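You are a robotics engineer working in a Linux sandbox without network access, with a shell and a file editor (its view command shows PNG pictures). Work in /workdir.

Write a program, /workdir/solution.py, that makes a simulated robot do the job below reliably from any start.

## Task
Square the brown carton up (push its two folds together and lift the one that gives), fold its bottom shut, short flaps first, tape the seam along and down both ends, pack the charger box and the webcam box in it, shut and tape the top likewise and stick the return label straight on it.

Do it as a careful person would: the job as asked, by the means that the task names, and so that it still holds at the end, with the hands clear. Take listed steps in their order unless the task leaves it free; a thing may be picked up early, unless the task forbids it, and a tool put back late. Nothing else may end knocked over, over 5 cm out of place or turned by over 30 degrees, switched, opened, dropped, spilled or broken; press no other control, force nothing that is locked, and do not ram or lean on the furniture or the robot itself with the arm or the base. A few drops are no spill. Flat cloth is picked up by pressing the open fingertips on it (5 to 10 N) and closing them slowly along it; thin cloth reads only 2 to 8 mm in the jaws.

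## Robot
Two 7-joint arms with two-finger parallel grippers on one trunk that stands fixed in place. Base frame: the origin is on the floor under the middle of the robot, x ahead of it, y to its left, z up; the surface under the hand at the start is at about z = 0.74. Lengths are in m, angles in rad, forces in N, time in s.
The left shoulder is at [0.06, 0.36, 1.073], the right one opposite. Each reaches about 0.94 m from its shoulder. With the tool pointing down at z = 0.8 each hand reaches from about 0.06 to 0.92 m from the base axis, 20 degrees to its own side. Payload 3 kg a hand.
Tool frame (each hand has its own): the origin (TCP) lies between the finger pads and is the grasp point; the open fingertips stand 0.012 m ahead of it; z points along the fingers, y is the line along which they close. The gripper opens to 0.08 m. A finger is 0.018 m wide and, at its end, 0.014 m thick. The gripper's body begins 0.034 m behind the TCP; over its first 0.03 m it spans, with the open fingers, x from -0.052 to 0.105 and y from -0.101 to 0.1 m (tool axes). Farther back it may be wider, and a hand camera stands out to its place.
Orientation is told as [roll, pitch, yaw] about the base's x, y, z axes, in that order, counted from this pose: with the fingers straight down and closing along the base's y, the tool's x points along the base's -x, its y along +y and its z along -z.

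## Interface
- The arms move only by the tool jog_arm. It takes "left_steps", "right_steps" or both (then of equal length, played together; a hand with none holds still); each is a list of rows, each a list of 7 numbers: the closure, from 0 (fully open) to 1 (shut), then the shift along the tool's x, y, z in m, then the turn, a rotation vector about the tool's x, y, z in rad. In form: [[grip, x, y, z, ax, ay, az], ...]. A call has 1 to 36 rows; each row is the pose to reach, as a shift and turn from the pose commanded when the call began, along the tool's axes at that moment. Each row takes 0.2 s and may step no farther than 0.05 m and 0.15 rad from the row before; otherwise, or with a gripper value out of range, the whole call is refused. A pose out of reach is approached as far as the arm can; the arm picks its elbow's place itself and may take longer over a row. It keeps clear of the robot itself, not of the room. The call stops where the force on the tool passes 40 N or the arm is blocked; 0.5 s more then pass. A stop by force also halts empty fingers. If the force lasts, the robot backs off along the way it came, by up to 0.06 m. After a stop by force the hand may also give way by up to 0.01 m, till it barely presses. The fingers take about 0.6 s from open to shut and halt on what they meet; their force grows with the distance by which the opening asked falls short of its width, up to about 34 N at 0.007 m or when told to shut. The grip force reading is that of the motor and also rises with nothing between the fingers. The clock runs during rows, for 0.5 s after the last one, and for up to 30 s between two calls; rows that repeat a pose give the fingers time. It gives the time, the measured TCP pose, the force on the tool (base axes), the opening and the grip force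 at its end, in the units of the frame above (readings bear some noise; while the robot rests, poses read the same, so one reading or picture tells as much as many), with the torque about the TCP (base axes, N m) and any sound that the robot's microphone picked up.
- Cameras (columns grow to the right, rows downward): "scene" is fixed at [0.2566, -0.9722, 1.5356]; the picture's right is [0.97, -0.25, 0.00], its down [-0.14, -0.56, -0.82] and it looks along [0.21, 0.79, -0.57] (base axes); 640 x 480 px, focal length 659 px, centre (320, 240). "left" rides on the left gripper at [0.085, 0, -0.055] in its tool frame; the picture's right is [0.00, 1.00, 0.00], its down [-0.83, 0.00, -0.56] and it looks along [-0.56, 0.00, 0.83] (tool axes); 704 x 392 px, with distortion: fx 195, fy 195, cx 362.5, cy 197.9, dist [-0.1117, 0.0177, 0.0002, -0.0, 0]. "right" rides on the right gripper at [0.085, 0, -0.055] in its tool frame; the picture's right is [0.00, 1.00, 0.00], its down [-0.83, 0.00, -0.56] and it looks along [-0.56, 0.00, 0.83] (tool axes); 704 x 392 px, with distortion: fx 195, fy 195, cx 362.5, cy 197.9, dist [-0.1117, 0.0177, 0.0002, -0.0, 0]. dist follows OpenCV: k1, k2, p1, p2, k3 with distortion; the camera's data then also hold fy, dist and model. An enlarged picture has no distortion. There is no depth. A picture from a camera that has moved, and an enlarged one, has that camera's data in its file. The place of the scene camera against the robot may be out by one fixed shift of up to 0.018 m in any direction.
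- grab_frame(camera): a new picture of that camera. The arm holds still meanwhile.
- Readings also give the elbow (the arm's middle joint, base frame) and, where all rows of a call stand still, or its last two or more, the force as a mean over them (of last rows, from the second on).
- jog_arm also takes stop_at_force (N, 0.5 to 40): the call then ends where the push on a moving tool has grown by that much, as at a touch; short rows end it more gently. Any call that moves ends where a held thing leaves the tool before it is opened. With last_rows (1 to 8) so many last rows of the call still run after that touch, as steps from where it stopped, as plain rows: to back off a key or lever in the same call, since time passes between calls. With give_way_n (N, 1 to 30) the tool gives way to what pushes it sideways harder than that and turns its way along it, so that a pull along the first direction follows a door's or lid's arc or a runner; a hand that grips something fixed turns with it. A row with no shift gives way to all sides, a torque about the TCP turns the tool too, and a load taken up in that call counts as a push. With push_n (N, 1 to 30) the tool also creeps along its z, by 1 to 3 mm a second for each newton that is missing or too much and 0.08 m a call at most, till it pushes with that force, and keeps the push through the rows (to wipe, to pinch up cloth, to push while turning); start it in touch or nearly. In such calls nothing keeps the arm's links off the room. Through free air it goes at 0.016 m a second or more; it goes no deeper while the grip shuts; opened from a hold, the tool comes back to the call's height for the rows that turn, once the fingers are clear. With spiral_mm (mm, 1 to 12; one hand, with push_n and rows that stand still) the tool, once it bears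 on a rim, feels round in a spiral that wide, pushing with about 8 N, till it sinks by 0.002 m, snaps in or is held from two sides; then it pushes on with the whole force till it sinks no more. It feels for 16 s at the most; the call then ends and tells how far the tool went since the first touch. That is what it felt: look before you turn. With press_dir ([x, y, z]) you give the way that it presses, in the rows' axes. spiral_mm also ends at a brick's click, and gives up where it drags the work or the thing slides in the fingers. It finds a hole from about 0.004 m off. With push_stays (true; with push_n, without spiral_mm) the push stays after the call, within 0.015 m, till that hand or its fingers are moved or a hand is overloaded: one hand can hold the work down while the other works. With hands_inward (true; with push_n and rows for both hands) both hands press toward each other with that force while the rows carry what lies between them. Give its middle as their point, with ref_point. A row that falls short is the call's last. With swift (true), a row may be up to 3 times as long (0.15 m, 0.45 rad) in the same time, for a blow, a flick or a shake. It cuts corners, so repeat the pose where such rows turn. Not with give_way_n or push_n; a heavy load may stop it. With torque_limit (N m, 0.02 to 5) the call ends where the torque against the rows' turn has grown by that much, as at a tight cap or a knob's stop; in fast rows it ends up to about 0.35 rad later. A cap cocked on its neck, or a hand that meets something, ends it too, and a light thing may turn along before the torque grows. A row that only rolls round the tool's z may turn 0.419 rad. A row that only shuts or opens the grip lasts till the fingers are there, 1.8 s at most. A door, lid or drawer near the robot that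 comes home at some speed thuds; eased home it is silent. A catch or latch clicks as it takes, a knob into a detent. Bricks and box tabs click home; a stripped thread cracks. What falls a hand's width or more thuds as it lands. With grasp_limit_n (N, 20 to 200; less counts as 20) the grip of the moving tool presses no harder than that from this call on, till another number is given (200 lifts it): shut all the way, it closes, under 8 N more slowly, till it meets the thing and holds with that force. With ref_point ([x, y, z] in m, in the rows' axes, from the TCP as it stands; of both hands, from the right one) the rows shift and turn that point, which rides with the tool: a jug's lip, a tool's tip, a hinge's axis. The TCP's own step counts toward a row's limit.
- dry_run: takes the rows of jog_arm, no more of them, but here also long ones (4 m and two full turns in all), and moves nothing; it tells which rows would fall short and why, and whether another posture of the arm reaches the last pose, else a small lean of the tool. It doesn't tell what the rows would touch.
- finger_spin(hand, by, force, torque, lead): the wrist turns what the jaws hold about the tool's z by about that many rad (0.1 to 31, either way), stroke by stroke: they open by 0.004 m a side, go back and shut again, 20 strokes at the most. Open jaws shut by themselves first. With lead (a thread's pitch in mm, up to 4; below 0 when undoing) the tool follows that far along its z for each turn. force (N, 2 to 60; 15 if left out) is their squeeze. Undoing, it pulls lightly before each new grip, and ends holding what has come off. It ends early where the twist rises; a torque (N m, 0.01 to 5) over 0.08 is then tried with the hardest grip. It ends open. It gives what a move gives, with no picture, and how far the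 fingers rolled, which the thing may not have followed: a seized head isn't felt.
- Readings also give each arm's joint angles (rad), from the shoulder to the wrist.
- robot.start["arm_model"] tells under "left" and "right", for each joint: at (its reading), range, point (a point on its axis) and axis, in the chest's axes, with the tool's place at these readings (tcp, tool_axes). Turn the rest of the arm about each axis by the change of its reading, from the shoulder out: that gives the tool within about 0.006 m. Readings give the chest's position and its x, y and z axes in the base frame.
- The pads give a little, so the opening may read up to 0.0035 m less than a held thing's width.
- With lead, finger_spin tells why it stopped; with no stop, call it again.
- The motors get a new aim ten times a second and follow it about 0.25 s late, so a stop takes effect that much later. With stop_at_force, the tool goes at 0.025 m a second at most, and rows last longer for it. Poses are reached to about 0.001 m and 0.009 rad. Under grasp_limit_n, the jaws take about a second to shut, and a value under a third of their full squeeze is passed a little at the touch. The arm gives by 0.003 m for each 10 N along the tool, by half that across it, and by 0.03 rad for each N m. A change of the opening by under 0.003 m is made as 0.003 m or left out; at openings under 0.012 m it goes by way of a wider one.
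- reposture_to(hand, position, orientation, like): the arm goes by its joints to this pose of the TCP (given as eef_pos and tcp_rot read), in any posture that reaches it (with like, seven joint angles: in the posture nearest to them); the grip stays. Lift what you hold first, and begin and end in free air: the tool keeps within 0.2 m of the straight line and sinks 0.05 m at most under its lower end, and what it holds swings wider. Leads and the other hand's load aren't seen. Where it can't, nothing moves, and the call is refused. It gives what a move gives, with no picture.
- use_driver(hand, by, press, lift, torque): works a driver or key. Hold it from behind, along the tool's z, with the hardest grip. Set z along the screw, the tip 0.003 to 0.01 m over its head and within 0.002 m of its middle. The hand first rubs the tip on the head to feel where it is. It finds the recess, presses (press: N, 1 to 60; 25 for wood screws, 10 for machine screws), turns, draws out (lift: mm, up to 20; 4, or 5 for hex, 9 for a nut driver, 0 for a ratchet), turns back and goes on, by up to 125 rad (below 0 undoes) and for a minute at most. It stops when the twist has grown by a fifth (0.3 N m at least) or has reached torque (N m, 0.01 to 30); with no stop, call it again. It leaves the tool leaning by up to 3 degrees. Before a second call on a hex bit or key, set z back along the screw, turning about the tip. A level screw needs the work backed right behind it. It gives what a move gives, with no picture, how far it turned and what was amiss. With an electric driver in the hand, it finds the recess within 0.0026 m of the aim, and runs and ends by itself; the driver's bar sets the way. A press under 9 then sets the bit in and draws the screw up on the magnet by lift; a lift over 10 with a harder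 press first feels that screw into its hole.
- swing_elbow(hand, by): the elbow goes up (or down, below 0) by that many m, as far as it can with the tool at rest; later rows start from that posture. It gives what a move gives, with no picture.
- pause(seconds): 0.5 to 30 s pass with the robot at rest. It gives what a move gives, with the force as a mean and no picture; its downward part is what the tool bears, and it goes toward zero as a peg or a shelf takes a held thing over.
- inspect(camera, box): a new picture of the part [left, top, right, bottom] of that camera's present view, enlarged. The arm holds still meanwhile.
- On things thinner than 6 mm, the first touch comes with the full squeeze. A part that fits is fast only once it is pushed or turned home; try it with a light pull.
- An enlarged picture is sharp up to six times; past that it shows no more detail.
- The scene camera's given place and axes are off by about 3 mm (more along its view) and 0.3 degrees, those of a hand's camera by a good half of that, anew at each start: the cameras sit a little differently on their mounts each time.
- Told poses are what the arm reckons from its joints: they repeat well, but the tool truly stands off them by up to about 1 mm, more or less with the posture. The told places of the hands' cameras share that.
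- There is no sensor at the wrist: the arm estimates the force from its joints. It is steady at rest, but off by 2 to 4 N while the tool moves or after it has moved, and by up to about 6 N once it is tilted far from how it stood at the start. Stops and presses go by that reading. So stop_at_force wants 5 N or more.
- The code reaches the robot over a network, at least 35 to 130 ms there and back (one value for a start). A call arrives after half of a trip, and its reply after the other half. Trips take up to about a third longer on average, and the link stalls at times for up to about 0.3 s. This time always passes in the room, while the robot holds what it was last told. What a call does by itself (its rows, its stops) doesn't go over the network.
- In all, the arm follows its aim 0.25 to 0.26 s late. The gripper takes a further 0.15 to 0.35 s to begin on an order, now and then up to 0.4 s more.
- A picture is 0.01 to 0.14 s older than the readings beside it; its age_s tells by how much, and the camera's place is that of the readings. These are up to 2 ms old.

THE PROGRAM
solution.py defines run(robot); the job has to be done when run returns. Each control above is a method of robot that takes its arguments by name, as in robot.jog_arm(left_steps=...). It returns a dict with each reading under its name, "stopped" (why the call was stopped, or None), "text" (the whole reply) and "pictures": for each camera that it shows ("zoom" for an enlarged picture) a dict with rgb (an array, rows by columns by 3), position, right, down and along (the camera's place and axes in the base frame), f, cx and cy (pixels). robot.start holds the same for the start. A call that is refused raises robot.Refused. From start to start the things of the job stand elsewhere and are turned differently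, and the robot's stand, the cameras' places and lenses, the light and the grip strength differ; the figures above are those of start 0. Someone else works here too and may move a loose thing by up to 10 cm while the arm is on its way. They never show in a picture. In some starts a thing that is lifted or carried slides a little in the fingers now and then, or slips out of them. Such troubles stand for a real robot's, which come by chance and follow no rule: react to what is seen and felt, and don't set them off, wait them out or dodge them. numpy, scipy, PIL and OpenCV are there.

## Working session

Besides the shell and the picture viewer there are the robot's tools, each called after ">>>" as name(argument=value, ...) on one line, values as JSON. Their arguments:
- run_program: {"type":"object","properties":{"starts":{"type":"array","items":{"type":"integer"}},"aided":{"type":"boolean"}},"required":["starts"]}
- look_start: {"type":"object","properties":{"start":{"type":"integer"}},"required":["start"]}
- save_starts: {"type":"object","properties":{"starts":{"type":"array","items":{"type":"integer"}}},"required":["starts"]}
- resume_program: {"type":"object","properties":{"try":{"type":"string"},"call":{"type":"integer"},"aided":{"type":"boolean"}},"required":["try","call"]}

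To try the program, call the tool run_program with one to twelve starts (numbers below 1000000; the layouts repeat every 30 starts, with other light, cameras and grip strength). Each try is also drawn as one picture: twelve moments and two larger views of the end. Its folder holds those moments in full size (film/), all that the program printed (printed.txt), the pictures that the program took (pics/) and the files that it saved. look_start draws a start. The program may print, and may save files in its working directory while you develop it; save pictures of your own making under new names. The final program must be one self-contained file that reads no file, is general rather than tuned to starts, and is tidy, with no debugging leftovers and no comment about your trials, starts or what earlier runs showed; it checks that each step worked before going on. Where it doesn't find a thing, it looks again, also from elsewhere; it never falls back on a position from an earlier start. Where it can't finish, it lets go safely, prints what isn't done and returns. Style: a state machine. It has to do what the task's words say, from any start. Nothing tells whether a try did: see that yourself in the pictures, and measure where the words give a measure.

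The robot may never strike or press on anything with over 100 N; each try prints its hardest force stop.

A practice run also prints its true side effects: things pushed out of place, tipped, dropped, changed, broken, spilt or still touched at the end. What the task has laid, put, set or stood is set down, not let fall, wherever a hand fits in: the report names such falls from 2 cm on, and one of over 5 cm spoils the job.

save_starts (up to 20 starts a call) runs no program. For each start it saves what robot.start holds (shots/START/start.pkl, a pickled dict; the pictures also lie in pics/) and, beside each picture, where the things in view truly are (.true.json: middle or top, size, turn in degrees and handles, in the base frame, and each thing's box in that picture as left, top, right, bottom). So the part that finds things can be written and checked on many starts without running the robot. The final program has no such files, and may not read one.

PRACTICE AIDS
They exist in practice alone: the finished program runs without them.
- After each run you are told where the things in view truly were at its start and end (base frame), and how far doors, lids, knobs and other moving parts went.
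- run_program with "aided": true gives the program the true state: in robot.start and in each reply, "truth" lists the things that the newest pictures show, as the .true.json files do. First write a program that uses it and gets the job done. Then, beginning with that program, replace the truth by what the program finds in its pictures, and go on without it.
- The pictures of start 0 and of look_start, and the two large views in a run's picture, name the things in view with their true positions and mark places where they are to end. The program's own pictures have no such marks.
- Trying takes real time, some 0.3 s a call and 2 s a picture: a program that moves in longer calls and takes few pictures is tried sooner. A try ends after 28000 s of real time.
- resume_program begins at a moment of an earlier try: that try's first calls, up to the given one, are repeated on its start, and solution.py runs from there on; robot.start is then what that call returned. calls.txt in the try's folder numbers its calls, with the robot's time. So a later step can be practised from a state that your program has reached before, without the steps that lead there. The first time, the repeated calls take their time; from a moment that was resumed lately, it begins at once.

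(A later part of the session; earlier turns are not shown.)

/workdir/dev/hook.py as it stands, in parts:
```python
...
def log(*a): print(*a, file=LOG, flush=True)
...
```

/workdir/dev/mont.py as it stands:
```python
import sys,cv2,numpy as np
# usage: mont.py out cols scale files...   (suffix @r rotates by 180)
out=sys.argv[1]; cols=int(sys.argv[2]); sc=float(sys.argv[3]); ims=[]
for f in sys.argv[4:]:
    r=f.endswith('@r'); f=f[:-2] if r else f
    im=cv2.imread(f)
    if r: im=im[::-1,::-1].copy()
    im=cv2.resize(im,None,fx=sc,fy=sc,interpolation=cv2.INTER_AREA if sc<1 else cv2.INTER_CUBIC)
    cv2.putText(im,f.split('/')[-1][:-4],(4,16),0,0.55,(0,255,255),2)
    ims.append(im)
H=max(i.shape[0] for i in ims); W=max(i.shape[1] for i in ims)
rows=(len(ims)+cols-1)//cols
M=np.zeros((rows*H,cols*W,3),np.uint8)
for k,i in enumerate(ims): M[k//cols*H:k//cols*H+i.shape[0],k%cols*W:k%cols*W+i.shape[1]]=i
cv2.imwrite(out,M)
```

```bash
cd /workdir; sed -n 210,262p runs/087_start720009/log.txt | cut -c1-230; ls runs/087_start720009/pics | sed -n 1,200p | tr '\n' ' ' | cut -c1-1500
```

```text
[168] == take_gun t=300.0
  plan 0 0.71 right own arm
  route 1.00 ['left', 'right']
  [169] rep left FL[-0.1, 1.1, -0.6] FR[-1.0, 0.3, 2.1] w 0.0 0.0  
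  [170] rep left FL[0.0, 0.1, -1.7] FR[-0.2, -0.4, 2.5] w 0.0 0.0  
  [171] rep right FL[-0.6, 2.0, -1.4] FR[0.7, 0.8, 2.5] w 0.0 0.0  
  [172] rep right FL[-0.2, 1.2, -0.1] FR[-1.0, 1.9, 1.8] w 0.0 0.0  
  [173] rep right FL[0.1, 1.2, 0.0] FR[-1.0, 1.5, 2.4] w 0.0 0.0  
  [174] rep right FL[0.6, 0.8, -0.7] FR[1.7, 0.4, 3.0] w 0.0 0.0  
  [175] rep right FL[-0.4, -0.5, -1.0] FR[-0.3, 0.2, 2.4] w 0.0 0.0  
  [176] rep right FL[0.0, 1.3, 0.2] FR[-0.8, -1.8, -0.7] w 0.0 0.0  
  [177] jog R FL[0.0, 1.3, 0.2] FR[-0.8, -1.7, -0.7] w 0.0 0.0  
  [178] jog R FL[-0.1, 1.3, 0.2] FR[-0.8, -1.8, -0.7] w 0.0 0.0558  
  [179] spy tape gun m=0.92 [ 0.359 -0.449] 4.0 ex=[] moved [ 2. -2.] 1.2
  [180] jog R FL[-0.1, 1.1, 0.3] FR[0.3, -0.1, 1.3] w 0.0 0.0558  
  [181] jog R FL[-0.6, 0.6, 0.3] FR[-0.7, 0.2, 0.3] w 0.0 0.0558  
  [182] jog R FL[-0.6, 0.5, 0.3] FR[-0.7, -0.5, 1.1] w 0.0 0.0221  
  grip force 22.7 0.0221
  [183] CHECK share red 0.6033217458478177
  [184] jog R FL[-1.2, -0.1, 0.0] FR[-0.7, -0.2, -3.3] w 0.0 0.0221  
  [185] CHECK share red 0.12458286985539488
  [186] jog R FL[-0.7, 0.3, 0.2] FR[-0.1, 0.7, -3.5] w 0.0 0.0221  
  [187] jog R FL[-1.2, 0.1, 0.4] FR[-0.6, 1.3, 0.8] w 0.0 0.0221  
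  [188] jog R FL[-0.4, -0.2, 1.4] FR[-1.8, -0.8, 1.9] w 0.0 0.0561  
  [189] jog R FL[0.6, 0.1, 0.6] FR[0.1, -0.2, 0.5] w 0.0 0.0561  
[189] TROUBLE <run_path>.Trouble: the tape gun slid in the fingers
  [190] jog L FL[0.5, 0.2, 0.6] FR[-0.4, -0.7, 0.0] w 0.0564 0.0561  
  [191] jog LR FL[1.1, -0.1, -0.9] FR[-0.5, -0.5, 0.3] w 0.0564 0.0561  
[191] == take_gun t=336.1
  plan 0 0.72 right own arm
  route 1.00 ['left', 'right']
  [192] rep left FL[-0.7, -0.7, 0.8] FR[-0.7, -0.6, 0.6] w 0.0564 0.0561  
  [193] rep left FL[0.8, 1.0, -1.4] FR[-0.7, -0.6, 0.6] w 0.0564 0.0561  
  [194] rep right FL[1.6, 1.5, -0.7] FR[-1.8, -1.7, 1.1] w 0.0564 0.0561  
  [195] rep right FL[1.6, 1.3, 0.4] FR[-0.7, -1.2, 2.6] w 0.0564 0.0561  
  [196] jog R FL[1.6, 1.2, 0.4] FR[-0.7, -1.3, 2.5] w 0.0564 0.0561  
  [197] jog R FL[1.6, 1.1, 0.5] FR[-0.7, -1.3, 2.5] w 0.0564 0.0561  
  [198] spy tape gun m=0.92 [ 0.36 -0.45] 6.3 ex=[] moved [ 0. -1.] 2.2
  [199] jog R FL[-1.1, 0.4, -0.2] FR[0.1, 0.0, 1.3] w 0.0564 0.0561  
  [200] jog R FL[-1.5, 0.4, -0.6] FR[-0.6, -0.2, 3.1] w 0.0564 0.0561  
  [201] jog R FL[-1.5, 0.3, -0.6] FR[-0.3, -1.8, 3.9] w 0.0564 0.0221  
  grip force 23.2 0.0221
  [202] CHECK share red 0.5951638065522621
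  [203] jog R FL[-0.6, 0.3, -1.3] FR[-2.1, -1.1, -5.1] w 0.0564 0.0221  
  [204] CHECK share red 0.1545031055900621
  [205] jog R FL[-0.7, 0.3, -1.7] FR[-2.3, -1.1, -4.0] w 0.0564 0.0221  
  [206] jog R FL[-0.2, 0.7, -1.1] FR[-2.1, -1.0, 0.5] w 0.0564 0.0221  
  [207] jog R FL[-0.4, 0.9, -1.0] FR[-0.7, -1.7, 1.4] w 0.0564 0.0561  
  [208] jog R FL[0.8, 1.7, -0.3] FR[0.4, -2.6, -0.3] w 0.0564 0.0561  
[208] TROUBLE <run_path>.Trouble: the tape gun slid in the fingers
  [209] jog LR FL[0.3, 0.2, -2.1] FR[0.5, 0.4, 0.7] w 0.0564 0.0561  
[209] == take_gun t=359.9
  plan 0 0.72 right own arm
000_left.json 000_left.png 000_right.json 000_right.png 000_scene.json 000_scene.png 007_left.json 007_left.png 008_right.json 008_right.png 024_left.json 024_left.png 025_right.json 025_right.png 047_left.json 047_left.png 048_right.json 048_right.png 081_left.json 081_left.png 082_right.json 082_right.png 102_left.json 102_left.png 103_right.json 103_right.png 126_left.json 126_left.png 127_right.json 127_right.png 146_left.json 146_left.png 147_right.json 147_right.png 161_left.json 161_left.png 162_right.json 162_right.png 188_left.json 188_left.png 189_right.json 189_right.png 197_left.json 197_left.png 198_right.json 198_right.png 210_right.json 210_right.png 214_right.json 214_right.png 216_right.json 216_right.png 230_right.json 230_right.png 234_right.json 234_right.png 237_right.json 237_right.png 255_right.json 255_right.png 259_right.json 259_right.png 261_right.json 261_right.png 278_right.json 278_right.png 283_right.json 283_right.png 285_right.json 285_right.png 303_right.json 303_right.png 307_right.json 307_right.png 309_right.json 309_right.png 322_right.json 322_right.png 326_right.json 326_right.png 328_right.json 328_right.png 
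```

```bash
cd /workdir; P=runs/087_start720009/pics; python dev/mont.py /tmp/m1.png 2 1.0 $P/214_right.png $P/216_right.png $P/234_right.png $P/237_right.png; grep -n "HANDLE_TOP\|GUN_GRIP =\|def taking_gun" -A3 src/*.py | grep -v h_job | head -50
```

```text
src/d_moves.py:180:GUN_GRIP = Pose(vec(0.049, 0, ROLLER[2]), leaning(-X, -15))
src/d_moves.py-181-TAIL, FAR_LEAN = 0.042, 77
src/d_moves.py-182-
src/d_moves.py-183-
--
src/d_moves.py:226:def taking_gun(grip=GUN_GRIP):
src/d_moves.py-227-    return [{'right': grip.shifted(vec(x, 0, z))} for x, z in ((0.07, 0.14), (0.012, 0.05), (0, 0))]
src/d_moves.py-228-
src/d_moves.py-229-
--
src/f_see.py:334:HANDLE_TOP = plate(-0.02, 0, -0.006, 0.006, 0.046)
src/f_see.py-335-LABEL_FACE = plate(-0.057, 0.057, -0.038, 0.038, LABEL_HEIGHT)
src/f_see.py-336-FEEDER = Shape(rigid(('feeder', prism(plate(-0.022, 0.081, -0.056, 0.056, 0.07), 0.07))), range(-60, 61, 15))
src/f_see.py-337-LABEL = Shape(rigid(*FEEDER.usual_parts, *[('white', LABEL_FACE)] * 2), FEEDER.turns)
--
```

View /tmp/m1.png

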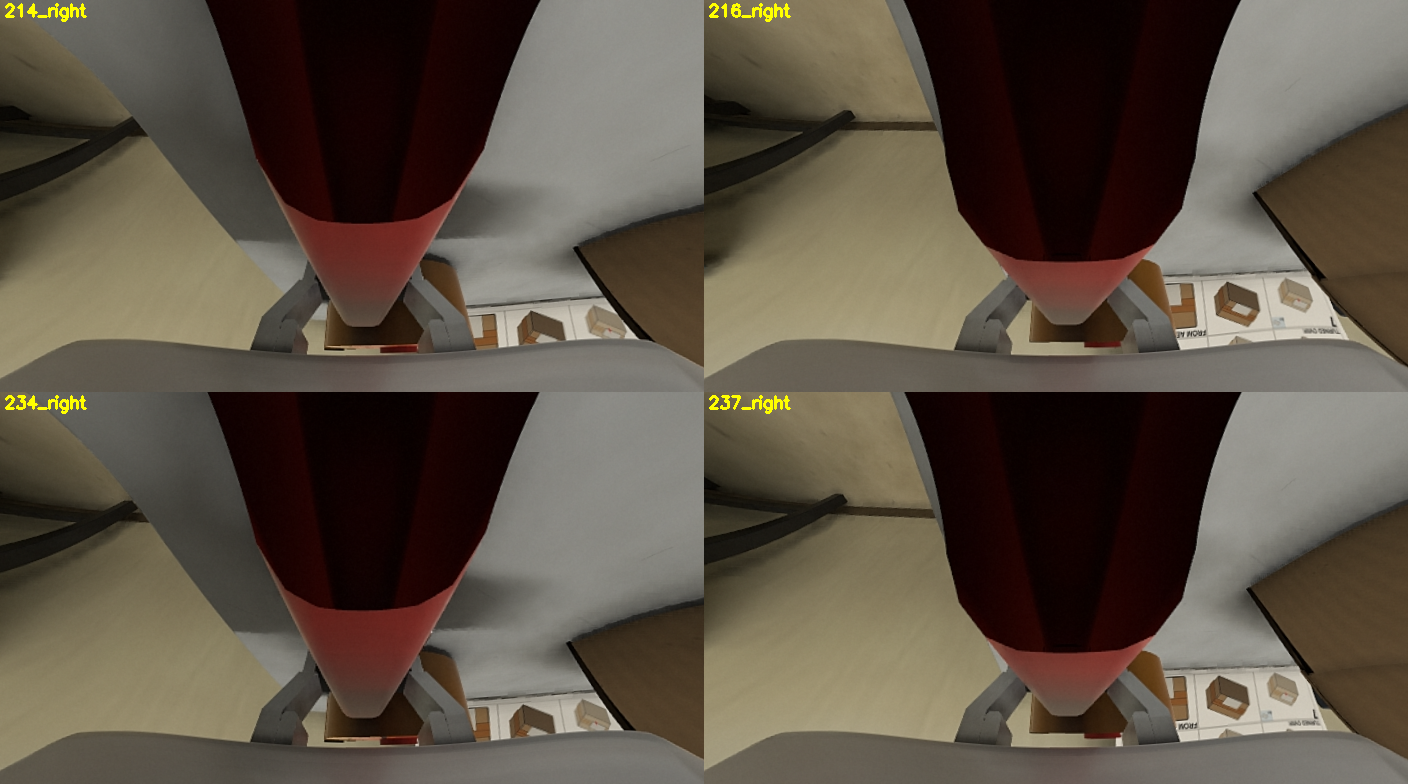

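```bash
cd /workdir; cat src/g_eyes.py; cat dev/lk.py; grep -l "slid in the fingers" runs/*/log.txt
```

```text
# ---------------------------------------------------------------- what is known of the table

LOOKOUTS = [both(lambda side: Pose(vec(x, y + 0.23 * side, z), DOWN))
            for x, y, z in ((0.415, -0.15, 1.2), (0.47, -0.08, 1.17), (0.38, -0.22, 1.24))]


def straight(x, y, yaw=0.0):
    return Pose(vec(x, y, 0), rot(Z, yaw))


class World:
    """Where the things are, and what they look like at present."""

    def __init__(self):
        self.shapes = {'table': TABLE, 'leaflet': LEAFLET, 'carton': FLAT_CARTON, 'tape gun': GUN, 'label': LABEL,
                       **{name: parcel(box.kind, *box.size) for name, box in PARCELS.items()}}
        self.places = {}
        self.extras = {}
        self.greys = {}
        self.views = {}

    @property
    def area(self):
        return Block.on(self.places['table'], (-0.3, -0.43, 0), (0.3, 0.43, 0))

    def outline(self, name):
        parts = self.shapes[name].parts(*self.extras[name]) if name in self.extras else self.shapes[name].usual_parts
        return self.places[name] @ np.vstack([faces for _, faces in parts])

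    def classify(self, ignored=()):
        """Tells the colours of the newest views. Those of the ignored things do not count as anything else's."""
        for hand, view in self.views.items():
            if 'table' in self.places:
                view.on_table = view.silhouette(self.places['table'] @ TABLE_TOP) > 0
            else:
                self.greys[hand] = view.housing_colour()
            for name in ignored:
                if name in self.places:
                    view.on_table &= cv2.dilate(view.silhouette(self.outline(name)), np.ones((5, 5))) == 0
            self.greys[hand] = view.classify(self.greys[hand])

    def sight(self, name, shape, expected):
        """The best fit of a thing's shape in the newest views. A poorer match will do where it was expected.

        The carton may hide a box from one camera; then a good match in the other view counts.
        """
        if name == 'table':
            self.classify()
            return locate(self.views.values(), shape, Block.on(spot(0, 0, 0), (0.1, -0.9, 0), (1.2, 0.7, 0)))
        self.classify(LOOKALIKES[name])
        if name == 'leaflet':
            expected = self.places['table'] @ straight(0.11, 0)
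        sight = locate(self.views.values(), shape, self.area, expected)
        if expected and sight.place and sight.place.gap_to(expected)[0] < 0.012:
            sight = sight._replace(match=sight.match + 0.15)
        if name in PARCELS and sight.match < 0.55 and len(self.views) > 1:
            alone = max((locate([view], shape, self.area) for view in self.views.values()), key=lambda one: one.match)
            return alone if alone.match > 0.75 else sight
        return sight

    def spy(self, name, *forms):
        """Looks for a thing, which may have any of the forms (expected place, shape). Tells whether it was found."""
        best, shape = Sight(None, None, 0.0), None
        for expected, form in forms or [(self.places.get(name), self.shapes[name])]:
            sight = self.sight(name, form, expected)
            if sight.match > best.match:
                best, shape = sight, form
            if best.match > 0.9:
                break
        if best.match < LEAST_MATCH.get(name, 0.55) + 0.15 * (len(forms) > 1):
            return False
        self.places[name], self.shapes[name], self.extras[name] = best.place, shape, best.extras
        return True

    def has_moved(self, name):
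        """Whether the newest views clearly show a thing away from its known place."""
        sight = self.sight(name, self.shapes[name], self.places[name])
        return sight.match > 0.7 and sight.place.gap_to(self.places[name])[0] > 0.02

    def share(self, kind, faces):
        """The largest share of the faces that a view shows in those colours."""
        self.classify()
        return max((view.maps[kind][view.silhouette(faces) > 0] > 0).sum() / max(view.silhouette(faces).sum(), 100)
                   for view in self.views.values())

    def taped(self, top):
        """Whether each camera sees tape, warmer in colour than the card, on its half of the seam and its end wall."""
        way = [(y, top) for y in np.arange(0, 0.105, 0.02)] + [(END, top - down) for down in (0.01, 0.02, 0.03)]
        contrasts = []
        for hand, view in self.views.items():
            points = vec(*([(x, HANDS[hand] * y, z) for x in (-0.006, 0.006, -0.05, 0.05)] for y, z in way))
            warmth = view.sample('warmth', self.places['carton'] @ points)
            contrasts.append(warmth[:, :2].min(1) - warmth[:, 2:].mean(1))
        return np.min(contrasts) > 0.35

    def label_on_lid(self):
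        """How many degrees the label is turned against the carton; None if it is not on the lid."""
        carton = self.places['carton']
        self.classify()
        sight = locate(self.views.values(), STUCK_LABEL, Block.on(carton, (-SIDE, -END, 0), (SIDE, END, 0)))
        if sight.match > 0.4 and sight.place.gap_to(carton)[0] < SIDE:
            return wrap(sight.place.yaw - carton.yaw, 180)
        return None

    def expect_carton(self, place, shape):
        self.places['carton'], self.shapes['carton'] = place, shape
        self.extras.pop('carton', None)

    def blocks(self, carton=None):
        """The things as obstacles, by name; the carton may be thought of as having another (place, size)."""
        if 'table' not in self.places:
            return {('table', 0): Block.on(spot(0, 0, 0), (0.2, -1, -0.1), (1.2, 1, 0.1))}
        place, size = carton or (self.places.get('carton'), self.shapes['carton'].size)
        places, half = {**self.places, 'carton': place}, vec(*size)
        extents = {'table': [((-0.275, -0.4, -0.1), (0.275, 0.4, 0))],
                   'carton': [(half * (-1, -1, 0), half)],
                   'tape gun': [((-0.06, -0.012, 0), (0.07, 0.012, 0.047)), ((0.18, -0.05, 0), (0.248, 0.01, 0.056))],
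                   'label': [((-0.03, -0.06, 0), (0.085, 0.06, 0.076)), ((-0.057, -0.038, 0.07), (0, 0.038, 0.076))],
                   **{name: [(vec(*box.size) * (-0.5, -0.5, 0), vec(*box.size) * (0.5, 0.5, 1))]
                      for name, box in PARCELS.items()}}
        blocks = {(name, index): Block.on(places[name], low, high, 0.01)
                  for name, parts in extents.items() if places.get(name) for index, (low, high) in enumerate(parts)}
        if 'tape gun' in places:
            for turn in (0, 60, 120):
                blocks['tape gun', turn + 2] = Block.on(places['tape gun'] @ straight(*ROLL, turn),
                                                        (-0.053, -0.022, 0), (0.053, 0.022, 0.058), 0.01)
        if 'leaflet' in places:
            board = Pose(LEAFLET_TOP / 2, axes(LEAFLET_TOP, X))
            blocks['leaflet', 0] = Block(places['leaflet'] @ board, vec(0.003, 0.21, 0.152), 0.03)
        blocks['wall', 0] = Block.on(places['table'], (0.28, -2, -1), (1, 2, 2))
        return blocks

    def room(self, place, half, name='carton'):
        """How far a thing of that half size would be, at a place, from the other things and the table's edges."""
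        rim = place @ np.vstack([plate(-half[0], half[0], -half[1], half[1], z)[0] for z in (0.02, 0.002)])
        others = [block.clearance(rim, 0) for key, block in self.blocks().items() if key[0] not in ('table', name)]
        inset = (vec(0.275, 0.4) - np.abs(self.places['table'].inverse() @ rim)[:, :2]).min()
        return min(others), inset

    def slides(self, name, half, shifts):
        """The places, nearest first, to which a thing can slide by the shifts (x, y, yaw) without meeting another."""
        start = self.places[name]
        least = min(0.002, self.room(start, half, name)[0] - 0.001)
        for shift in sorted(shifts, key=lambda shift: math.hypot(shift[0], shift[1], shift[2] / 400)):
            place = start @ straight(*shift)
            if all(self.room(start.toward(place, share), half, name)[0] >= least for share in (0.25, 0.5, 0.75)):
                yield place


LOOKALIKES = {'leaflet': (), 'carton': ('leaflet',), 'tape gun': ('leaflet', 'carton'), 'label': ('leaflet',),
              'charger box': ('leaflet', 'label'), 'webcam box': ('leaflet',)}
LEAST_MATCH = {'table': 0.35, 'leaflet': 0.4, 'tape gun': 0.5}
"""load a look: views(run, n)"""
import sys,glob,json,pickle
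sys.path.insert(0,'/workdir/dev')
exec(''.join(open(f).read() for f in sorted(glob.glob('/workdir/src/*.py'))))
from PIL import Image
from pc import pics
np.set_printoptions(precision=3,suppress=True,linewidth=200)
START=pickle.load(open('/workdir/shots/16/start.pkl','rb')); ARMS={h:Arm(h,START) for h in HANDS}
def load(f):
    d=json.load(open(f[:-4]+'.json')); d['rgb']=np.array(Image.open(f).convert('RGB')); return d
def world_at(f):
    run=f.rsplit('/',1)[0]; L=pickle.load(open(f,'rb')); P=pics(run)
    balls=[ARMS[h].balls(L['q'][h],hand_balls(L['widths'][h])) for h in HANDS]; arms=[np.concatenate(p) for p in zip(*balls)]
    w=World(); w.views={h:View(load(P[c]),arms) for h,c in L['calls'].items()}; w.places={k:Pose(*v) for k,v in L['places'].items()}; w.greys=L['greys']
    return w,L
def bgr(v): return np.clip(v.rgb[:,:,::-1],0,255).astype(np.uint8).copy()
def draw(im,v,faces,col=(0,255,0)):
    cv2.drawContours(im,cv2.findContours(v.silhouette(faces),cv2.RETR_LIST,cv2.CHAIN_APPROX_NONE)[0],-1,col,1); return im
def mapim(m): return (np.dstack([np.clip(-m,0,1),np.clip(m,0,1),0*m])*255).astype(np.uint8)
runs/087_start720009/log.txt
```

```bash
cd /workdir; sed -n 1,140p src/f_see.py
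```

```text
# ---------------------------------------------------------------- seeing

class View:
    """A picture of a hand's camera. Colours are told against the grey of the table top."""

    def __init__(self, picture, arms):
        self.camera = Pose(vec(*picture['position']),
                           np.column_stack([picture['right'], picture['down'], picture['along']]))
        self.focus, self.centre = vec(picture['f'], picture['fy']), vec(picture['cx'], picture['cy'])
        self.bend = picture['dist'][:2]
        self.rgb = cv2.GaussianBlur(picture['rgb'].astype(np.float32), (0, 0), 0.7) + 2
        self.size = self.rgb.shape[1::-1]
        rows, columns = np.indices(self.rgb.shape[:2])
        bent = (np.dstack([columns, rows]) - self.centre) / self.focus
        straight = bent
        for _ in range(12):
            straight = 0.3 * straight + 0.7 * bent / self.bending(straight)
        rays = np.dstack([straight, np.ones(rows.shape)]) @ self.camera.R.T
        self.rays = (rays / np.linalg.norm(rays, axis=2, keepdims=True)).astype(np.float32)
        self.open = ~self.hidden_by(*arms)
        self.on_table = self.rays[..., 2] < -0.6
        self.maps = {}

    def bending(self, points):
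        square = (points * points).sum(-1, keepdims=True)
        return 1 + square * (self.bend[0] + square * self.bend[1])

    def project(self, points):
        local = self.camera.inverse() @ points
        straight = local[..., :2] / np.maximum(local[..., 2:], 0.01)
        straight = straight / np.maximum(1, np.linalg.norm(straight, axis=-1, keepdims=True) / 3.5)
        return self.centre + self.focus * straight * self.bending(straight)

    def hidden_by(self, centres, radii):
        offsets = centres - self.camera.p
        distances = np.linalg.norm(offsets, axis=1)
        apart = distances > radii + 0.02
        toward = (offsets / distances[:, None])[apart].astype(np.float32)
        covered = (self.rays[::4, ::4] @ toward.T > np.sqrt(1 - (radii / distances)[apart] ** 2)).any(2)
        return cv2.resize(cv2.dilate(covered.astype(np.uint8), np.ones((3, 3))), self.size) > 0

    def silhouette(self, faces):
        mask = np.zeros(self.open.shape, np.uint8)
        for outline in np.round(self.project(faces) * 16).astype(np.int32):
            cv2.fillPoly(mask, [outline], 1, cv2.LINE_8, 4)
        return mask

    def housing_colour(self):
        """The log colour of the gripper's own housing. Over a bare top it is nearly that of the table."""
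        return np.median(np.log(self.rgb[345:385, 250:470]), (0, 1)) + vec(0.03, 0.05, 0.05)

    def table_colour(self, usual):
        """The log colour that the table top has, or would have, at each pixel."""
        logs = np.log(self.rgb)
        tint = logs[..., [0, 2]] - logs[..., 1:2]
        grey = area = self.on_table & self.open & (self.rgb[..., 1] > 50)
        middle = usual[[0, 2]] - usual[1]
        for reach in (0.06, 0.05, 0.05):
            grey = area & (np.linalg.norm(tint - middle, axis=2) < reach)
            if grey.sum() < 3000:
                return np.broadcast_to(usual, logs.shape), usual
            middle = np.median(tint[grey], 0)
        level = np.median(logs[grey, 1])
        field = np.full(grey.shape, level, np.float32)
        for above in (0.2, 0.12, 0.1):
            off = logs[..., 1] - field
            weight = (grey & (off < above) & (off > -0.3)).astype(np.float32)
            field = (smooth(weight * logs[..., 1]) + 0.01 * level) / (smooth(weight) + 0.01)
        cast = vec(middle[0], 0, middle[1])
        return field[..., None] + cast, level + cast

    def classify(self, usual):
        """Maps each kind of surface, from -1 (surely not) through 0 (unknown) to 1. Gives the table's colour."""
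        reference, usual = self.table_colour(usual)
        logs = (np.log(self.rgb) - reference).astype(np.float32)
        red, green, blue = np.where(self.rgb > 250, logs.max(2, keepdims=True), logs).transpose(2, 0, 1)
        redness, blueness = red - green, blue - green
        tint = np.hypot(redness, blueness)
        warmth, blush = 1.45 * redness - 2.15 * blueness, redness + 0.68 * blueness
        lit = (self.rgb[..., 1] - 14) / 8
        white = np.minimum((green - 0.14) / 0.1, (0.16 - tint) / 0.04)
        dark = np.minimum((-0.4 - green) / 0.25, (-0.08 - warmth) / 0.15)
        grey = np.minimum((0.1 - tint) / 0.05, (green + 0.7) / 0.2)
        cream = np.minimum.reduce([(redness - blueness - 0.035) / 0.03, (green + 0.3) / 0.2, (0.2 - tint) / 0.05])
        kinds = {'card': np.minimum.reduce([(warmth - 0.5) / 0.4, (0.3 - blush) / 0.1, lit]),
                 'tape': np.minimum((warmth - 1.6) / 0.3, lit),
                 'roll': np.minimum.reduce([(warmth - 0.6) / 0.5, (0.4 - blush) / 0.2, lit]),
                 'red': np.minimum((blush - 0.4) / 0.35, lit),
                 'teal': np.maximum(np.minimum((-redness - 0.18) / 0.15, lit), np.minimum((green - 0.1) / 0.1, 0)),
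                 'white': white, 'feeder': np.maximum(dark, white), 'paper': np.maximum(cream, white),
                 'grey': np.maximum(grey, -0.15)}
        for kind, values in kinds.items():
            values = np.clip(values, -1, 1)
            if kind in ('card', 'roll', 'paper', 'feeder', 'white'):
                values = np.where(self.on_table, values, np.clip(values, -0.1 if kind == 'paper' else -1, 0.1))
            elif kind == 'grey':
                values = np.where(self.rays[..., 2] < -0.65, values, -0.15)
            self.maps[kind] = values * self.open
        self.maps.update(warmth=warmth, blue=blue)
        return usual

    def evidence(self, kind, faces):
        mask = self.silhouette(faces)
        return cv2.mean(self.maps[kind], mask)[0] * cv2.countNonZero(mask)

    def sample(self, kind, points):
        """A map's values at points in space; 0 outside the picture."""
        pixels = self.project(points).astype(np.float32)
        return cv2.remap(self.maps[kind], pixels[..., 0], pixels[..., 1], cv2.INTER_LINEAR)


def smooth(image):
    small = cv2.resize(image, None, fx=0.125, fy=0.125, interpolation=cv2.INTER_AREA)
    return cv2.resize(cv2.GaussianBlur(small, (0, 0), 5), image.shape[::-1])


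def quad(*corners):
    corners = np.array(corners, float)
    shares = np.linspace(0, 1, 6, endpoint=False)[:, None, None]
    return (corners + shares * (np.roll(corners, -1, 0) - corners)).swapaxes(0, 1).reshape(1, -1, 3)


def plate(x0, x1, y0, y1, z):
    return quad((x0, y0, z), (x1, y0, z), (x1, y1, z), (x0, y1, z))


def disc(x, y, z, radius):
    return np.array([[(x + radius * cosd(angle), y + radius * sind(angle), z) for angle in range(0, 360, 15)]])


def prism(face, height, every=6):
    """A level plate or disc with the sides that reach from it down by a height."""
    rim = face[0, ::every]
    sides = [quad(a, b, b - height * Z, a - height * Z) for a, b in zip(rim, np.roll(rim, -1, 0))]
    return np.vstack([face, *sides])


class Shape(namedtuple('Shape', 'parts turns extras size', defaults=[(), None])):
    """What a thing looks like: parts(*extras) gives (kind of surface, faces) pairs in the thing's frame.
```

```bash
cd /workdir; python - <<'E'
import glob,re
for f in sorted(glob.glob('runs/*/log.txt')):
    t=open(f).read()
    s=re.findall(r'\[(\d+)\] CHECK share red ([\d.]+)',t)
    g=re.findall(r'grip force ([\d.]+) 0\.02',t)
    if s: print(f[5:-8],'G',g[:1],' '.join(f'{c}:{float(v):.2f}' for c,v in s)[:170])
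E
grep -h "does not sit\|slid in" runs/*/printed.txt | sort | uniq -c; grep -l "does not sit\|slid in" runs/*/printed.txt
```

```text
076_start300012 G ['36.6'] 176:0.60 178:0.56 180:0.57 559:0.60 561:0.60 563:0.59
076_start300016 G ['39.0'] 148:0.62 150:0.63 152:0.60 485:0.62 487:0.63 489:0.58
076_start300018 G ['43.1'] 172:0.65 174:0.64 176:0.60 453:0.65 455:0.61 457:0.62
076_start300020 G ['30.6'] 163:0.62 187:0.57 189:0.57 191:0.61 487:0.60 489:0.60 491:0.61
076_start300021 G ['30.1'] 153:0.56 155:0.59 157:0.57 457:0.58 459:0.57 461:0.56
076_start300022 G ['31.8'] 160:0.63 162:0.61 177:0.63 179:0.56 181:0.63 447:0.60 449:0.61 451:0.60
076_start300024 G ['25.4'] 157:0.58 159:0.61 161:0.58 486:0.59 488:0.64 490:0.65
076_start300025 G ['26.0'] 156:0.62 158:0.58 160:0.58 444:0.59 446:0.56 448:0.61
076_start300026 G ['25.9'] 151:0.56 153:0.55 155:0.55 445:0.56 447:0.59 449:0.55
076_start300027 G ['21.3'] 178:0.61 180:0.62 182:0.65 478:0.59 480:0.58 482:0.54
076_start300028 G ['28.9'] 164:0.64 166:0.64 168:0.62 445:0.56 447:0.62 449:0.56
079_start420001 G ['43.5'] 150:0.55 152:0.58 154:0.58 452:0.60 454:0.57 456:0.56
079_start420002 G ['33.6'] 169:0.59 171:0.56 173:0.54 425:0.56 427:0.58 429:0.56
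079_start420003 G ['32.1'] 153:0.65 155:0.57 157:0.59 444:0.60 446:0.59 448:0.67
079_start420004 G ['41.6'] 166:0.54 168:0.51 170:0.59 453:0.53 455:0.53 457:0.57
079_start420005 G ['25.0'] 181:0.60 183:0.62 185:0.62 500:0.60 502:0.58 504:0.58
079_start420009 G ['30.9'] 184:0.58 186:0.58 188:0.59 473:0.63 475:0.60 477:0.58
079_start420012 G ['23.8'] 169:0.63 171:0.58 173:0.60 475:0.64 490:0.62 492:0.63 494:0.61
079_start420017 G ['38.3'] 169:0.54 171:0.61 173:0.58 450:0.54 452:0.51 454:0.57
079_start420019 G ['27.4'] 172:0.63 174:0.63 176:0.61 455:0.60 457:0.58 459:0.64
079_start420023 G ['41.0'] 155:0.52 157:0.58 179:0.59 181:0.59
079_start420027 G ['42.4'] 178:0.52 180:0.54 182:0.60 467:0.61 469:0.57 471:0.56
079_start420029 G ['39.8'] 156:0.58 158:0.60 160:0.64 487:0.57 489:0.59 491:0.59
083_start600000 G ['28.5'] 152:0.60 154:0.64 156:0.63 453:0.61 455:0.61 457:0.56
083_start600006 G ['38.9'] 155:0.62 157:0.62 159:0.59 439:0.56 441:0.60 443:0.57
083_start600007 G ['40.7'] 179:0.57 181:0.61 183:0.58 470:0.55 472:0.59 474:0.60
083_start600008 G ['37.7'] 158:0.56 160:0.60 162:0.52 466:0.59 468:0.56 470:0.57
083_start600010 G ['23.2'] 147:0.55 149:0.62 151:0.48 480:0.60 482:0.60 484:0.58
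083_start600011 G ['22.0'] 150:0.56 152:0.58 154:0.59 460:0.63 462:0.57 464:0.57
083_start600014 G ['30.8'] 156:0.61 158:0.62 160:0.61 479:0.59 481:0.63 483:0.59
083_start600015 G ['30.9'] 162:0.59 164:0.54 166:0.60 455:0.60 457:0.68 459:0.57
083_start600018 G ['43.7'] 165:0.61 167:0.60 169:0.59 482:0.64 484:0.57 486:0.53
083_start600023 G ['43.9'] 157:0.61 159:0.62 161:0.59 450:0.63 452:0.58 454:0.62
083_start600026 G ['23.0'] 153:0.54 155:0.54 157:0.26 491:0.54 493:0.21 495:0.22 615:0.56 617:0.58 619:0.56
087_start720003 G ['31.3'] 154:0.60 156:0.61 158:0.59 460:0.60 462:0.60 464:0.61
087_start720009 G ['22.7'] 183:0.60 185:0.12 202:0.60 204:0.15 225:0.62 227:0.15 247:0.56 249:0.15 270:0.59 272:0.08 288:0.65 290:0.10
087_start720012 G ['44.7'] 169:0.60 171:0.61 173:0.60 476:0.61 478:0.60 480:0.60
087_start720013 G ['24.3'] 148:0.55 150:0.53 152:0.60 454:0.61 456:0.53 458:0.53
087_start720016 G ['36.5'] 147:0.59 149:0.59 151:0.56 447:0.59 449:0.56 451:0.60
087_start720020 G ['40.0'] 162:0.56 164:0.54 166:0.58 459:0.58 461:0.62 463:0.61
087_start720021 G ['25.4'] 155:0.61 157:0.63 159:0.55 455:0.57 457:0.60 459:0.59
087_start720022 G ['24.0'] 168:0.62 170:0.62 172:0.57 470:0.59 472:0.57 474:0.57
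087_start720024 G ['23.1'] 165:0.60 167:0.61 169:0.63 483:0.63 485:0.60 487:0.58
087_start720025 G ['27.3'] 150:0.64 152:0.57 154:0.60 490:0.63 492:0.61 494:0.64
087_start720028 G ['29.1'] 163:0.59 165:0.59 167:0.60 455:0.63 457:0.59 459:0.61
087_start720029 G ['33.9'] 154:0.59 156:0.61 158:0.62 442:0.57 444:0.59 446:0.55
      1 @ 189 take_gun: the tape gun slid in the fingers
      1 @ 208 take_gun: the tape gun slid in the fingers
      1 @ 231 take_gun: the tape gun slid in the fingers
      1 @ 253 take_gun: the tape gun slid in the fingers
      1 @ 276 take_gun: the tape gun slid in the fingers
      1 take_gun: the tape gun slid in the fingers
runs/087_start720009/printed.txt
```

```bash
cd /workdir; cat runs/083_start600026/printed.txt | cut -c1-200; grep -n "CHECK\|TROUBLE\|grip force\|==\|slip\|held" runs/083_start600026/log.txt | sed -n 8,75p | cut -c1-160; ls runs | grep -n "^07[0-7]" | tr '\n' ' '
```

```text
392 STOP stopped in row 3 (left hand): the held thing left the tool; the comman
take_box: a move was stopped: stopped in row 3 (left hand): the held thing left the tool; the commanded pose is now the measured one
@ 392 check_box: the webcam box is not in the carton
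@ 405 597 STOP stopped in row 4 (right hand): the held thing left the tool; the comma
put_gun_back: a move was stopped: stopped in row 4 (right hand): the held thing left the tool; the commanded pose is now the measured one
@ 597 606 take_gun tape gun moved [10. 35.] 0.76
Done.
end 705 check_label 1046s
138:[105] == fold_short t=204.3
156:[121] == fold_long t=246.1
174:[138] == take_gun t=279.2
191:  grip force 23.0 0.022
192:  [153] CHECK share red 0.5432003099573809
194:  [155] CHECK share red 0.5408950617283951
196:  [157] CHECK share red 0.261314443132625
197:[157] == check_grip t=304.4
218:  [174] held gun m=0.75 roller [  4.   0. -10.] c [96. 18. 27.] h [ 4.  0. 31.]
221:[176] == tape t=329.7
351:[248] == put_gun_back t=445.1
368:[262] == check_tape t=467.3
380:  [272] CHECK taped  True
381:[272] == turn_over t=480.3
411:[298] == check_upright t=561.0
428:  [309] CHECK share tape 0.0
429:[309] == carry t=573.6
446:[324] == spread t=597.6
465:[342] == free_box t=627.7
467:[342] == take_box t=627.7
487:[359] == stow_box t=654.9
491:  [362] CHECK has_moved carton False
496:[366] == check_box t=670.2
509:  [373] CHECK share grey 0.23957237995092884
510:[373] == free_box t=676.7
512:[373] == take_box t=676.7
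535:  [392] jog L FL[-0.5, -1.4, -0.7] FR[0.7, 0.0, 0.1] w 0.0398 0.0  stopped in row 3 (left hand): the held thing left the tool; the commanded pose is now the
536:[392] TROUBLE <run_path>.Trouble: a move was stopped: stopped in row 3 (left hand): the held thing left the tool; the commanded pose is now the measured one
539:[394] == check_box t=707.8
555:  [405] CHECK share teal 0.0
556:[405] TROUBLE <run_path>.Trouble: the webcam box is not in the carton
559:[407] == free_box t=724.2
561:[407] == take_box t=724.2
586:[427] == stow_box t=750.1
591:  [431] CHECK has_moved carton False
596:[435] == check_box t=765.8
608:  [442] CHECK share teal 0.1944029053621021
609:[442] == fold_short t=772.1
624:[455] == fold_long t=809.6
646:[476] == take_gun t=851.5
663:  grip force 23.1 0.022
664:  [491] CHECK share red 0.5410906298003072
666:  [493] CHECK share red 0.20591715976331362
668:  [495] CHECK share red 0.22154779969650987
669:[495] == check_grip t=877.8
681:  [505] held gun m=0.77 roller [ 6.  0. -8.] c [98. 18. 27.] h [ 6.  0. 32.]
684:[507] == tape t=896.7
832:[587] == put_gun_back t=1020.6
844:  [597] jog R FL[-2.3, -1.2, 0.2] FR[2.5, 0.8, 0.8] w 0.052 0.0  stopped in row 4 (right hand): the held thing left the tool; the commanded pose is now the 
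845:[597] TROUBLE <run_path>.Trouble: a move was stopped: stopped in row 4 (right hand): the held thing left the tool; the commanded pose is now the measured on
848:[599] == take_gun t=1040.1
868:  grip force 23.2 0.022
869:  [615] CHECK share red 0.5586696562032885
871:  [617] CHECK share red 0.5803981623277182
873:  [619] CHECK share red 0.5574208317436093
874:[619] == put_gun_back t=1061.4
885:[627] == check_tape t=1071.7
897:  [637] CHECK taped  True
898:[637] == take_label t=1086.2
916:  [653] CHECK share white 0.008206330597889801
917:[653] == stick_label t=1113.7
934:  [668] CHECK held label [-0.96  0.95]
957:[690] == check_label t=1202.3
970:  [701] CHECK label_on_lid  0.08609465667478844
91:070_start60 92:070_start72 93:070_start73 94:070_start78 95:070_start79 96:070_start80 97:070_start81 98:070_start82 99:070_start84 100:070_start85 101:071_start80 102:072_start80 103:073_start80 104:074_start82 105:075_start36 106:075_start79 107:075_start81 108:076_start300012 109:076_start300016 110:076_start300018 111:076_start300020 112:076_start300021 113:076_start300022 114:076_start300024 115:076_start300025 116:076_start300026 117:076_start300027 118:076_start300028 119:076_start300029 120:077_start300027 
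```

```bash
cd /workdir; cat src/g_stroke.py; sed -n 176,232p src/d_moves.py; cat src/e_rig.py
```

```text
# ---------------------------------------------------------------- one strip of tape

class TapeStroke:
    """Rolls the gun up one end wall, along the seam and down the other, led by the force and the sound of the tape.

    The tape rips off the roll wherever the roller presses it on, and snaps where the blade cuts it. The roller's
    points are told as (along the carton, over its top, lean of the handle).
    """

    def __init__(self, rig, place, top, grip):
        self.rig, self.place, self.top, self.grip = rig, place, top, grip
        self.first_hold, self.aside, self.last_hold = (place @ pose for pose in holding(top))
        self.point = vec(0.15, 0.1, 0)
        self.free = np.zeros(3)
        self.height = None

    def run(self):
        try:
            self.up_the_first_end()
            self.along_the_seam()
            self.down_the_second_end()
            self.cut()
        finally:
            self.lift_off()

    def roll(self, *way, stride=0.005, turn=0.05):
        """Takes the roller through the points. Gives the force on it and the sounds."""
        self.rig.sounds.clear()
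        self.point = vec(*way[-1])
        self.rig.go([{'right': self.place @ rolling(along, self.top + up, lean) @ self.grip}
                     for along, up, lean in way], stride=stride, turn=turn)
        return self.rig.force('right') @ self.place.R - self.free, list(self.rig.sounds)

    def press(self, point, inward, reach, force):
        """Rolls to a point, and edges on from there till the tape takes or the roller presses with that force.

        Tells whether the tape took.
        """
        for depth in np.arange(0, reach + 0.0005, 0.001):
            push, sounds = self.roll(*[vec(*point) + depth * vec(*inward[1:], 0)] * 2)
            if 'snap' in sounds:
                raise Trouble('the tape has torn')
            if 'rip' in sounds or -push @ inward > force:
                break
        return 'rip' in sounds

    def hold(self, pose):
        """Presses both long flaps down with the left hand."""
        self.rig.go([{'left': pose.shifted(0.08 * Z)}, {'left': pose.shifted(0.05 * Z)}])
        self.rig.go({'left': pose.shifted(-0.0035 * Z)}, stride=0.006)

    def up_the_first_end(self):
        self.hold(self.first_hold)
        self.free, _ = self.roll((0.145, 0, 3), *[(0.138, -TAIL, 3)] * 3, stride=0.02)
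        if not self.press((0.129, -TAIL, 3), -Y, 0.022, 12):
            raise Trouble('the tape does not take on the end wall')
        wall = self.point[0]
        for up in (-0.026, -0.011):
            self.press((self.point[0] - 0.0005, up, 3), -Y, 0.003, 9)
        self.roll(*((self.point[0], up, 3) for up in (0, 0.008, 0.021)), stride=0.004)
        self.roll((0.1, 0.021, -10))
        self.place = self.place @ straight(0, wall - 0.119)

    def along_the_seam(self):
        self.press((0.1, 0.018, -10), -Z, 0.016, 5.5)
        height, misses = self.point[1], 0
        for along in np.arange(0.082, -0.09, -0.0185):
            if 0.03 < along < 0.05:
                self.rig.go([{'left': self.first_hold.shifted(0.04 * Z)}, {'left': self.aside}])
            lean = np.interp(along, (-0.085, 0.063), (38, -10))
            misses += not self.press((along, height - give(lean), lean), -Z, 0.002, 7)
            height = self.point[1] + give(lean) + 0.001 * ((self.rig.force('right') - self.free)[2] > 10)
            if misses > 3:
                raise Trouble('the tape does not take on the seam')
        self.hold(self.last_hold)
        self.roll((-0.108, height - give(48), 48))
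        self.height = height - 0.011

    def down_the_second_end(self):
        level = self.height
        clear = (-0.134, level - 0.01, FAR_LEAN)
        self.roll((-0.117, level + 0.0075, 50), (-0.124, level + 0.003, 50), (-0.134, level - 0.01, 50))
        self.free += self.roll(clear, clear, clear, turn=0.08)[0]
        self.press((-0.13, *clear[1:]), Y, 0.018, 8)
        for depth in (0.025, TAIL - 0.001):
            self.press((self.point[0] + 0.0005, level - depth, FAR_LEAN), Y, 0.003, 9)

    def cut(self):
        """Raises the handle till the blade meets the tape."""
        wall, up, _ = self.point
        self.roll((wall - 0.002, up, FAR_LEAN), (wall - 0.002, up, 50), turn=0.08)
        for step in range(8):
            if 'snap' in self.roll((wall - 0.002 + 0.0008 * step, up, 48 - 2 * step))[1]:
                return
        raise Trouble('the tape was not cut')

    def lift_off(self):
        """Takes the roller off the carton while the left hand still holds it, and then that hand."""
        along, up, lean = self.point
        if abs(along) > END:
            along = math.copysign(0.16, along)
            self.roll((along, up, lean))
        self.roll((along, 0.1, lean), stride=0.02)
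        self.rig.go({'left': self.rig.aim['left'].shifted(0.1 * Z)})


def give(lean):
    """How much lower the roller has to be told to press as hard as at the start: the wrist gives with the lever."""
    return np.interp(lean, (-10, 10, 25, 50), (0, -0.0004, 0.0004, 0.003))


# The tape gun's frame: origin under the middle of the handle, x toward the nose, z up as it lies on its side
ROLLER, ROLL = vec(0.233, -0.034, 0.029), vec(0.13, 0.024)
GUN_GRIP = Pose(vec(0.049, 0, ROLLER[2]), leaning(-X, -15))
TAIL, FAR_LEAN = 0.042, 77


def gun_balls(grip):
    """Balls that cover the gun, in the frame of the hand that has that grip on it."""
    roll = [(*ROLL + 0.028 * vec(cosd(angle), sind(angle)), 0.032) for angle in range(0, 360, 60)]
    return np.array([(*grip.inverse() @ vec(x, y, ROLLER[2]), radius)
                     for x, y, radius in [(-0.05, 0, 0.018), (0.21, -0.025, 0.03), *roll]])


def rolling(along, height, lean):
    """The gun with its roller on the seam's plane and its handle leaning the way it goes (-y)."""
    R = axes(X, sind(lean) * Y - cosd(lean) * Z)
    return Pose(vec(0, along, height) - R @ ROLLER, R)


def showing_gun(top, along, lean):
    """The left camera looks at the edge of the gun in the right hand, and then down on the carton."""
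    gun, R = rolling(along, top + 0.08, lean), leaning(Y, lean - 60)
    left = Pose(gun @ vec(0.13, 0.24, ROLLER[2]) - R @ HAND_CAMERA, R)
    return [{'left': pose, 'right': gun @ GUN_GRIP} for pose in (left, Pose(vec(0, 0.05, top + 0.22), leaning(Y, 0)))]


def holding(top):
    """Where the left hand holds the flaps while the tape is started, where it waits, and where it holds at the end."""
    first = with_tips_at(vec(0, -0.032, top), rot(Y, -3) @ leaning(-Y, 1))
    return first, on_seam(0.03, top + 0.06, 0).shifted(-0.19 * X), on_seam(0.075, top, 10)


def taping(top, grip=GUN_GRIP):
    """The outline of the stroke with the gun."""
    first, aside, last = holding(top)
    way = ((0.15, 0.1, 0, aside), (0.15, 0.1, 0, first.shifted(0.07 * Z)),
           (0.14, -TAIL, 3, first), (0.12, -TAIL, 3, first), (0.12, 0.02, 3, first), (0.1, 0.02, -10, first),
           (0.063, 0.01, -10, first), (0.063, 0.01, -10, aside), (0, 0.01, 10, aside), (-0.09, 0.008, 40, aside),
           (-0.09, 0.008, 40, last), (-0.134, -0.01, 50, last), (-0.13, -0.01, FAR_LEAN, last),
           (-0.12, -TAIL, FAR_LEAN, last), (-0.12, -TAIL, 40, last), (-0.16, -TAIL, 40, last), (-0.18, 0.1, 30, last))
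    return [{'left': left, 'right': rolling(along, top + up, lean) @ grip} for along, up, lean, left in way]


def over_ends(top, turn):
    """Where the cameras see the seam and both end walls."""
    return both(lambda side: Pose(vec(0, side * 0.17, top + 0.11), rot(Z, turn * (side < 0)) @ leaning(side * Y, -10)))


def taking_gun(grip=GUN_GRIP):
    return [{'right': grip.shifted(vec(x, 0, z))} for x, z in ((0.07, 0.14), (0.012, 0.05), (0, 0))]


LABEL_HALF, LABEL_HEIGHT, LABEL_PINCH = vec(0.057, 0.038), 0.075, 0.013
LABEL_BALLS = vec((0, 0, 0.04, 0.045), (0, 0, 0.085, 0.055))


# ---------------------------------------------------------------- the robot

class Trouble(Exception):
    """A step did not work out."""


class Rig:
    """The robot with its newest readings and the poses it was last told; moves are given in the base frame."""

    def __init__(self, robot):
        self.robot = robot
        self.readings = dict(robot.start)
        self.aim = {hand: self.pose(hand) for hand in HANDS}
        self.closure = dict.fromkeys(HANDS, 0.0)
        self.sounds = []

    def call(self, control, **arguments):
        reply = getattr(self.robot, control)(**arguments)
        self.readings.update(reply)
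        self.sounds += re.findall(r'\w+', str(reply.get('heard') or ''))
        return reply

    def pose(self, hand):
        turn = Rotation.from_euler('xyz', self.readings[hand + '_tcp_rot']).as_matrix()
        return Pose(vec(*self.readings[hand + '_eef_pos']), turn @ DOWN)

    def force(self, hand):
        return vec(*self.readings[hand + '_wrist_force'])

    def width(self, hand):
        return self.readings[hand + '_width']

    @property
    def postures(self):
        return {hand: vec(*self.readings[hand + '_joint angles']) for hand in HANDS}

    def move(self, steps, stride=0.03, turn=0.12, closure=None, **options):
        """Takes the hands through the steps ({hand: pose}, one or a list). Gives why it was stopped, if it was."""
        steps = [steps] if isinstance(steps, dict) else list(steps)
        if closure is not None:
            self.closure.update(dict.fromkeys(steps[0], closure))
        fine = subdivide([self.aim, *steps], stride, turn)
        while fine:
            count = next((i for i, step in enumerate(fine[:36])
                          if any(self.aim[hand].gap_to(pose)[1] > 1.3 for hand, pose in step.items())), 36)
            batch, fine = fine[:count], fine[count:]
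            rows = {hand + '_steps': [self.row(hand, step[hand]) for step in batch] for hand in batch[0]}
            try:
                stopped = self.call('jog_arm', **rows, **options)['stopped']
            except self.robot.Refused as refusal:
                return str(refusal)
            self.aim.update(batch[-1])
            if not stopped and any(pose.gap_to(self.pose(hand))[0] > 0.02 for hand, pose in batch[-1].items()):
                stopped = 'a hand fell short of its aim'
            if stopped:
                self.aim = {hand: self.pose(hand) for hand in HANDS}
                return stopped
        return None

    def row(self, hand, pose):
        change = self.aim[hand].inverse() @ pose
        return [self.closure[hand], *change.p.tolist(), *Rotation.from_matrix(change.R).as_rotvec().tolist()]

    def go(self, steps, **options):
        """A move that is not meant to be stopped."""
        stopped = self.move(steps, **options)
        if stopped:
            raise Trouble(f'a move was stopped: {stopped}')

    def grip(self, closure, *hands):
        self.go([{hand: self.aim[hand] for hand in hands}] * 3, closure=closure)

    def wait(self, seconds):
        self.call('pause', seconds=seconds)

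    def repose(self, hand, pose, like):
        """Goes by the joints to a pose, in the posture nearest to the given one. Tells whether the robot took it on."""
        try:
            stopped = self.call('reposture_to', hand=hand, position=pose.p.tolist(), like=like.tolist(),
                                orientation=Rotation.from_matrix(pose.R @ DOWN).as_euler('xyz').tolist())['stopped']
        except self.robot.Refused:
            return False
        self.aim[hand] = pose
        if stopped:
            self.aim = {hand: self.pose(hand) for hand in HANDS}
            raise Trouble(f'a change of posture was stopped: {stopped}')
        return True

    def picture(self, camera):
        return self.call('grab_frame', camera=camera)['pictures'][camera]
```

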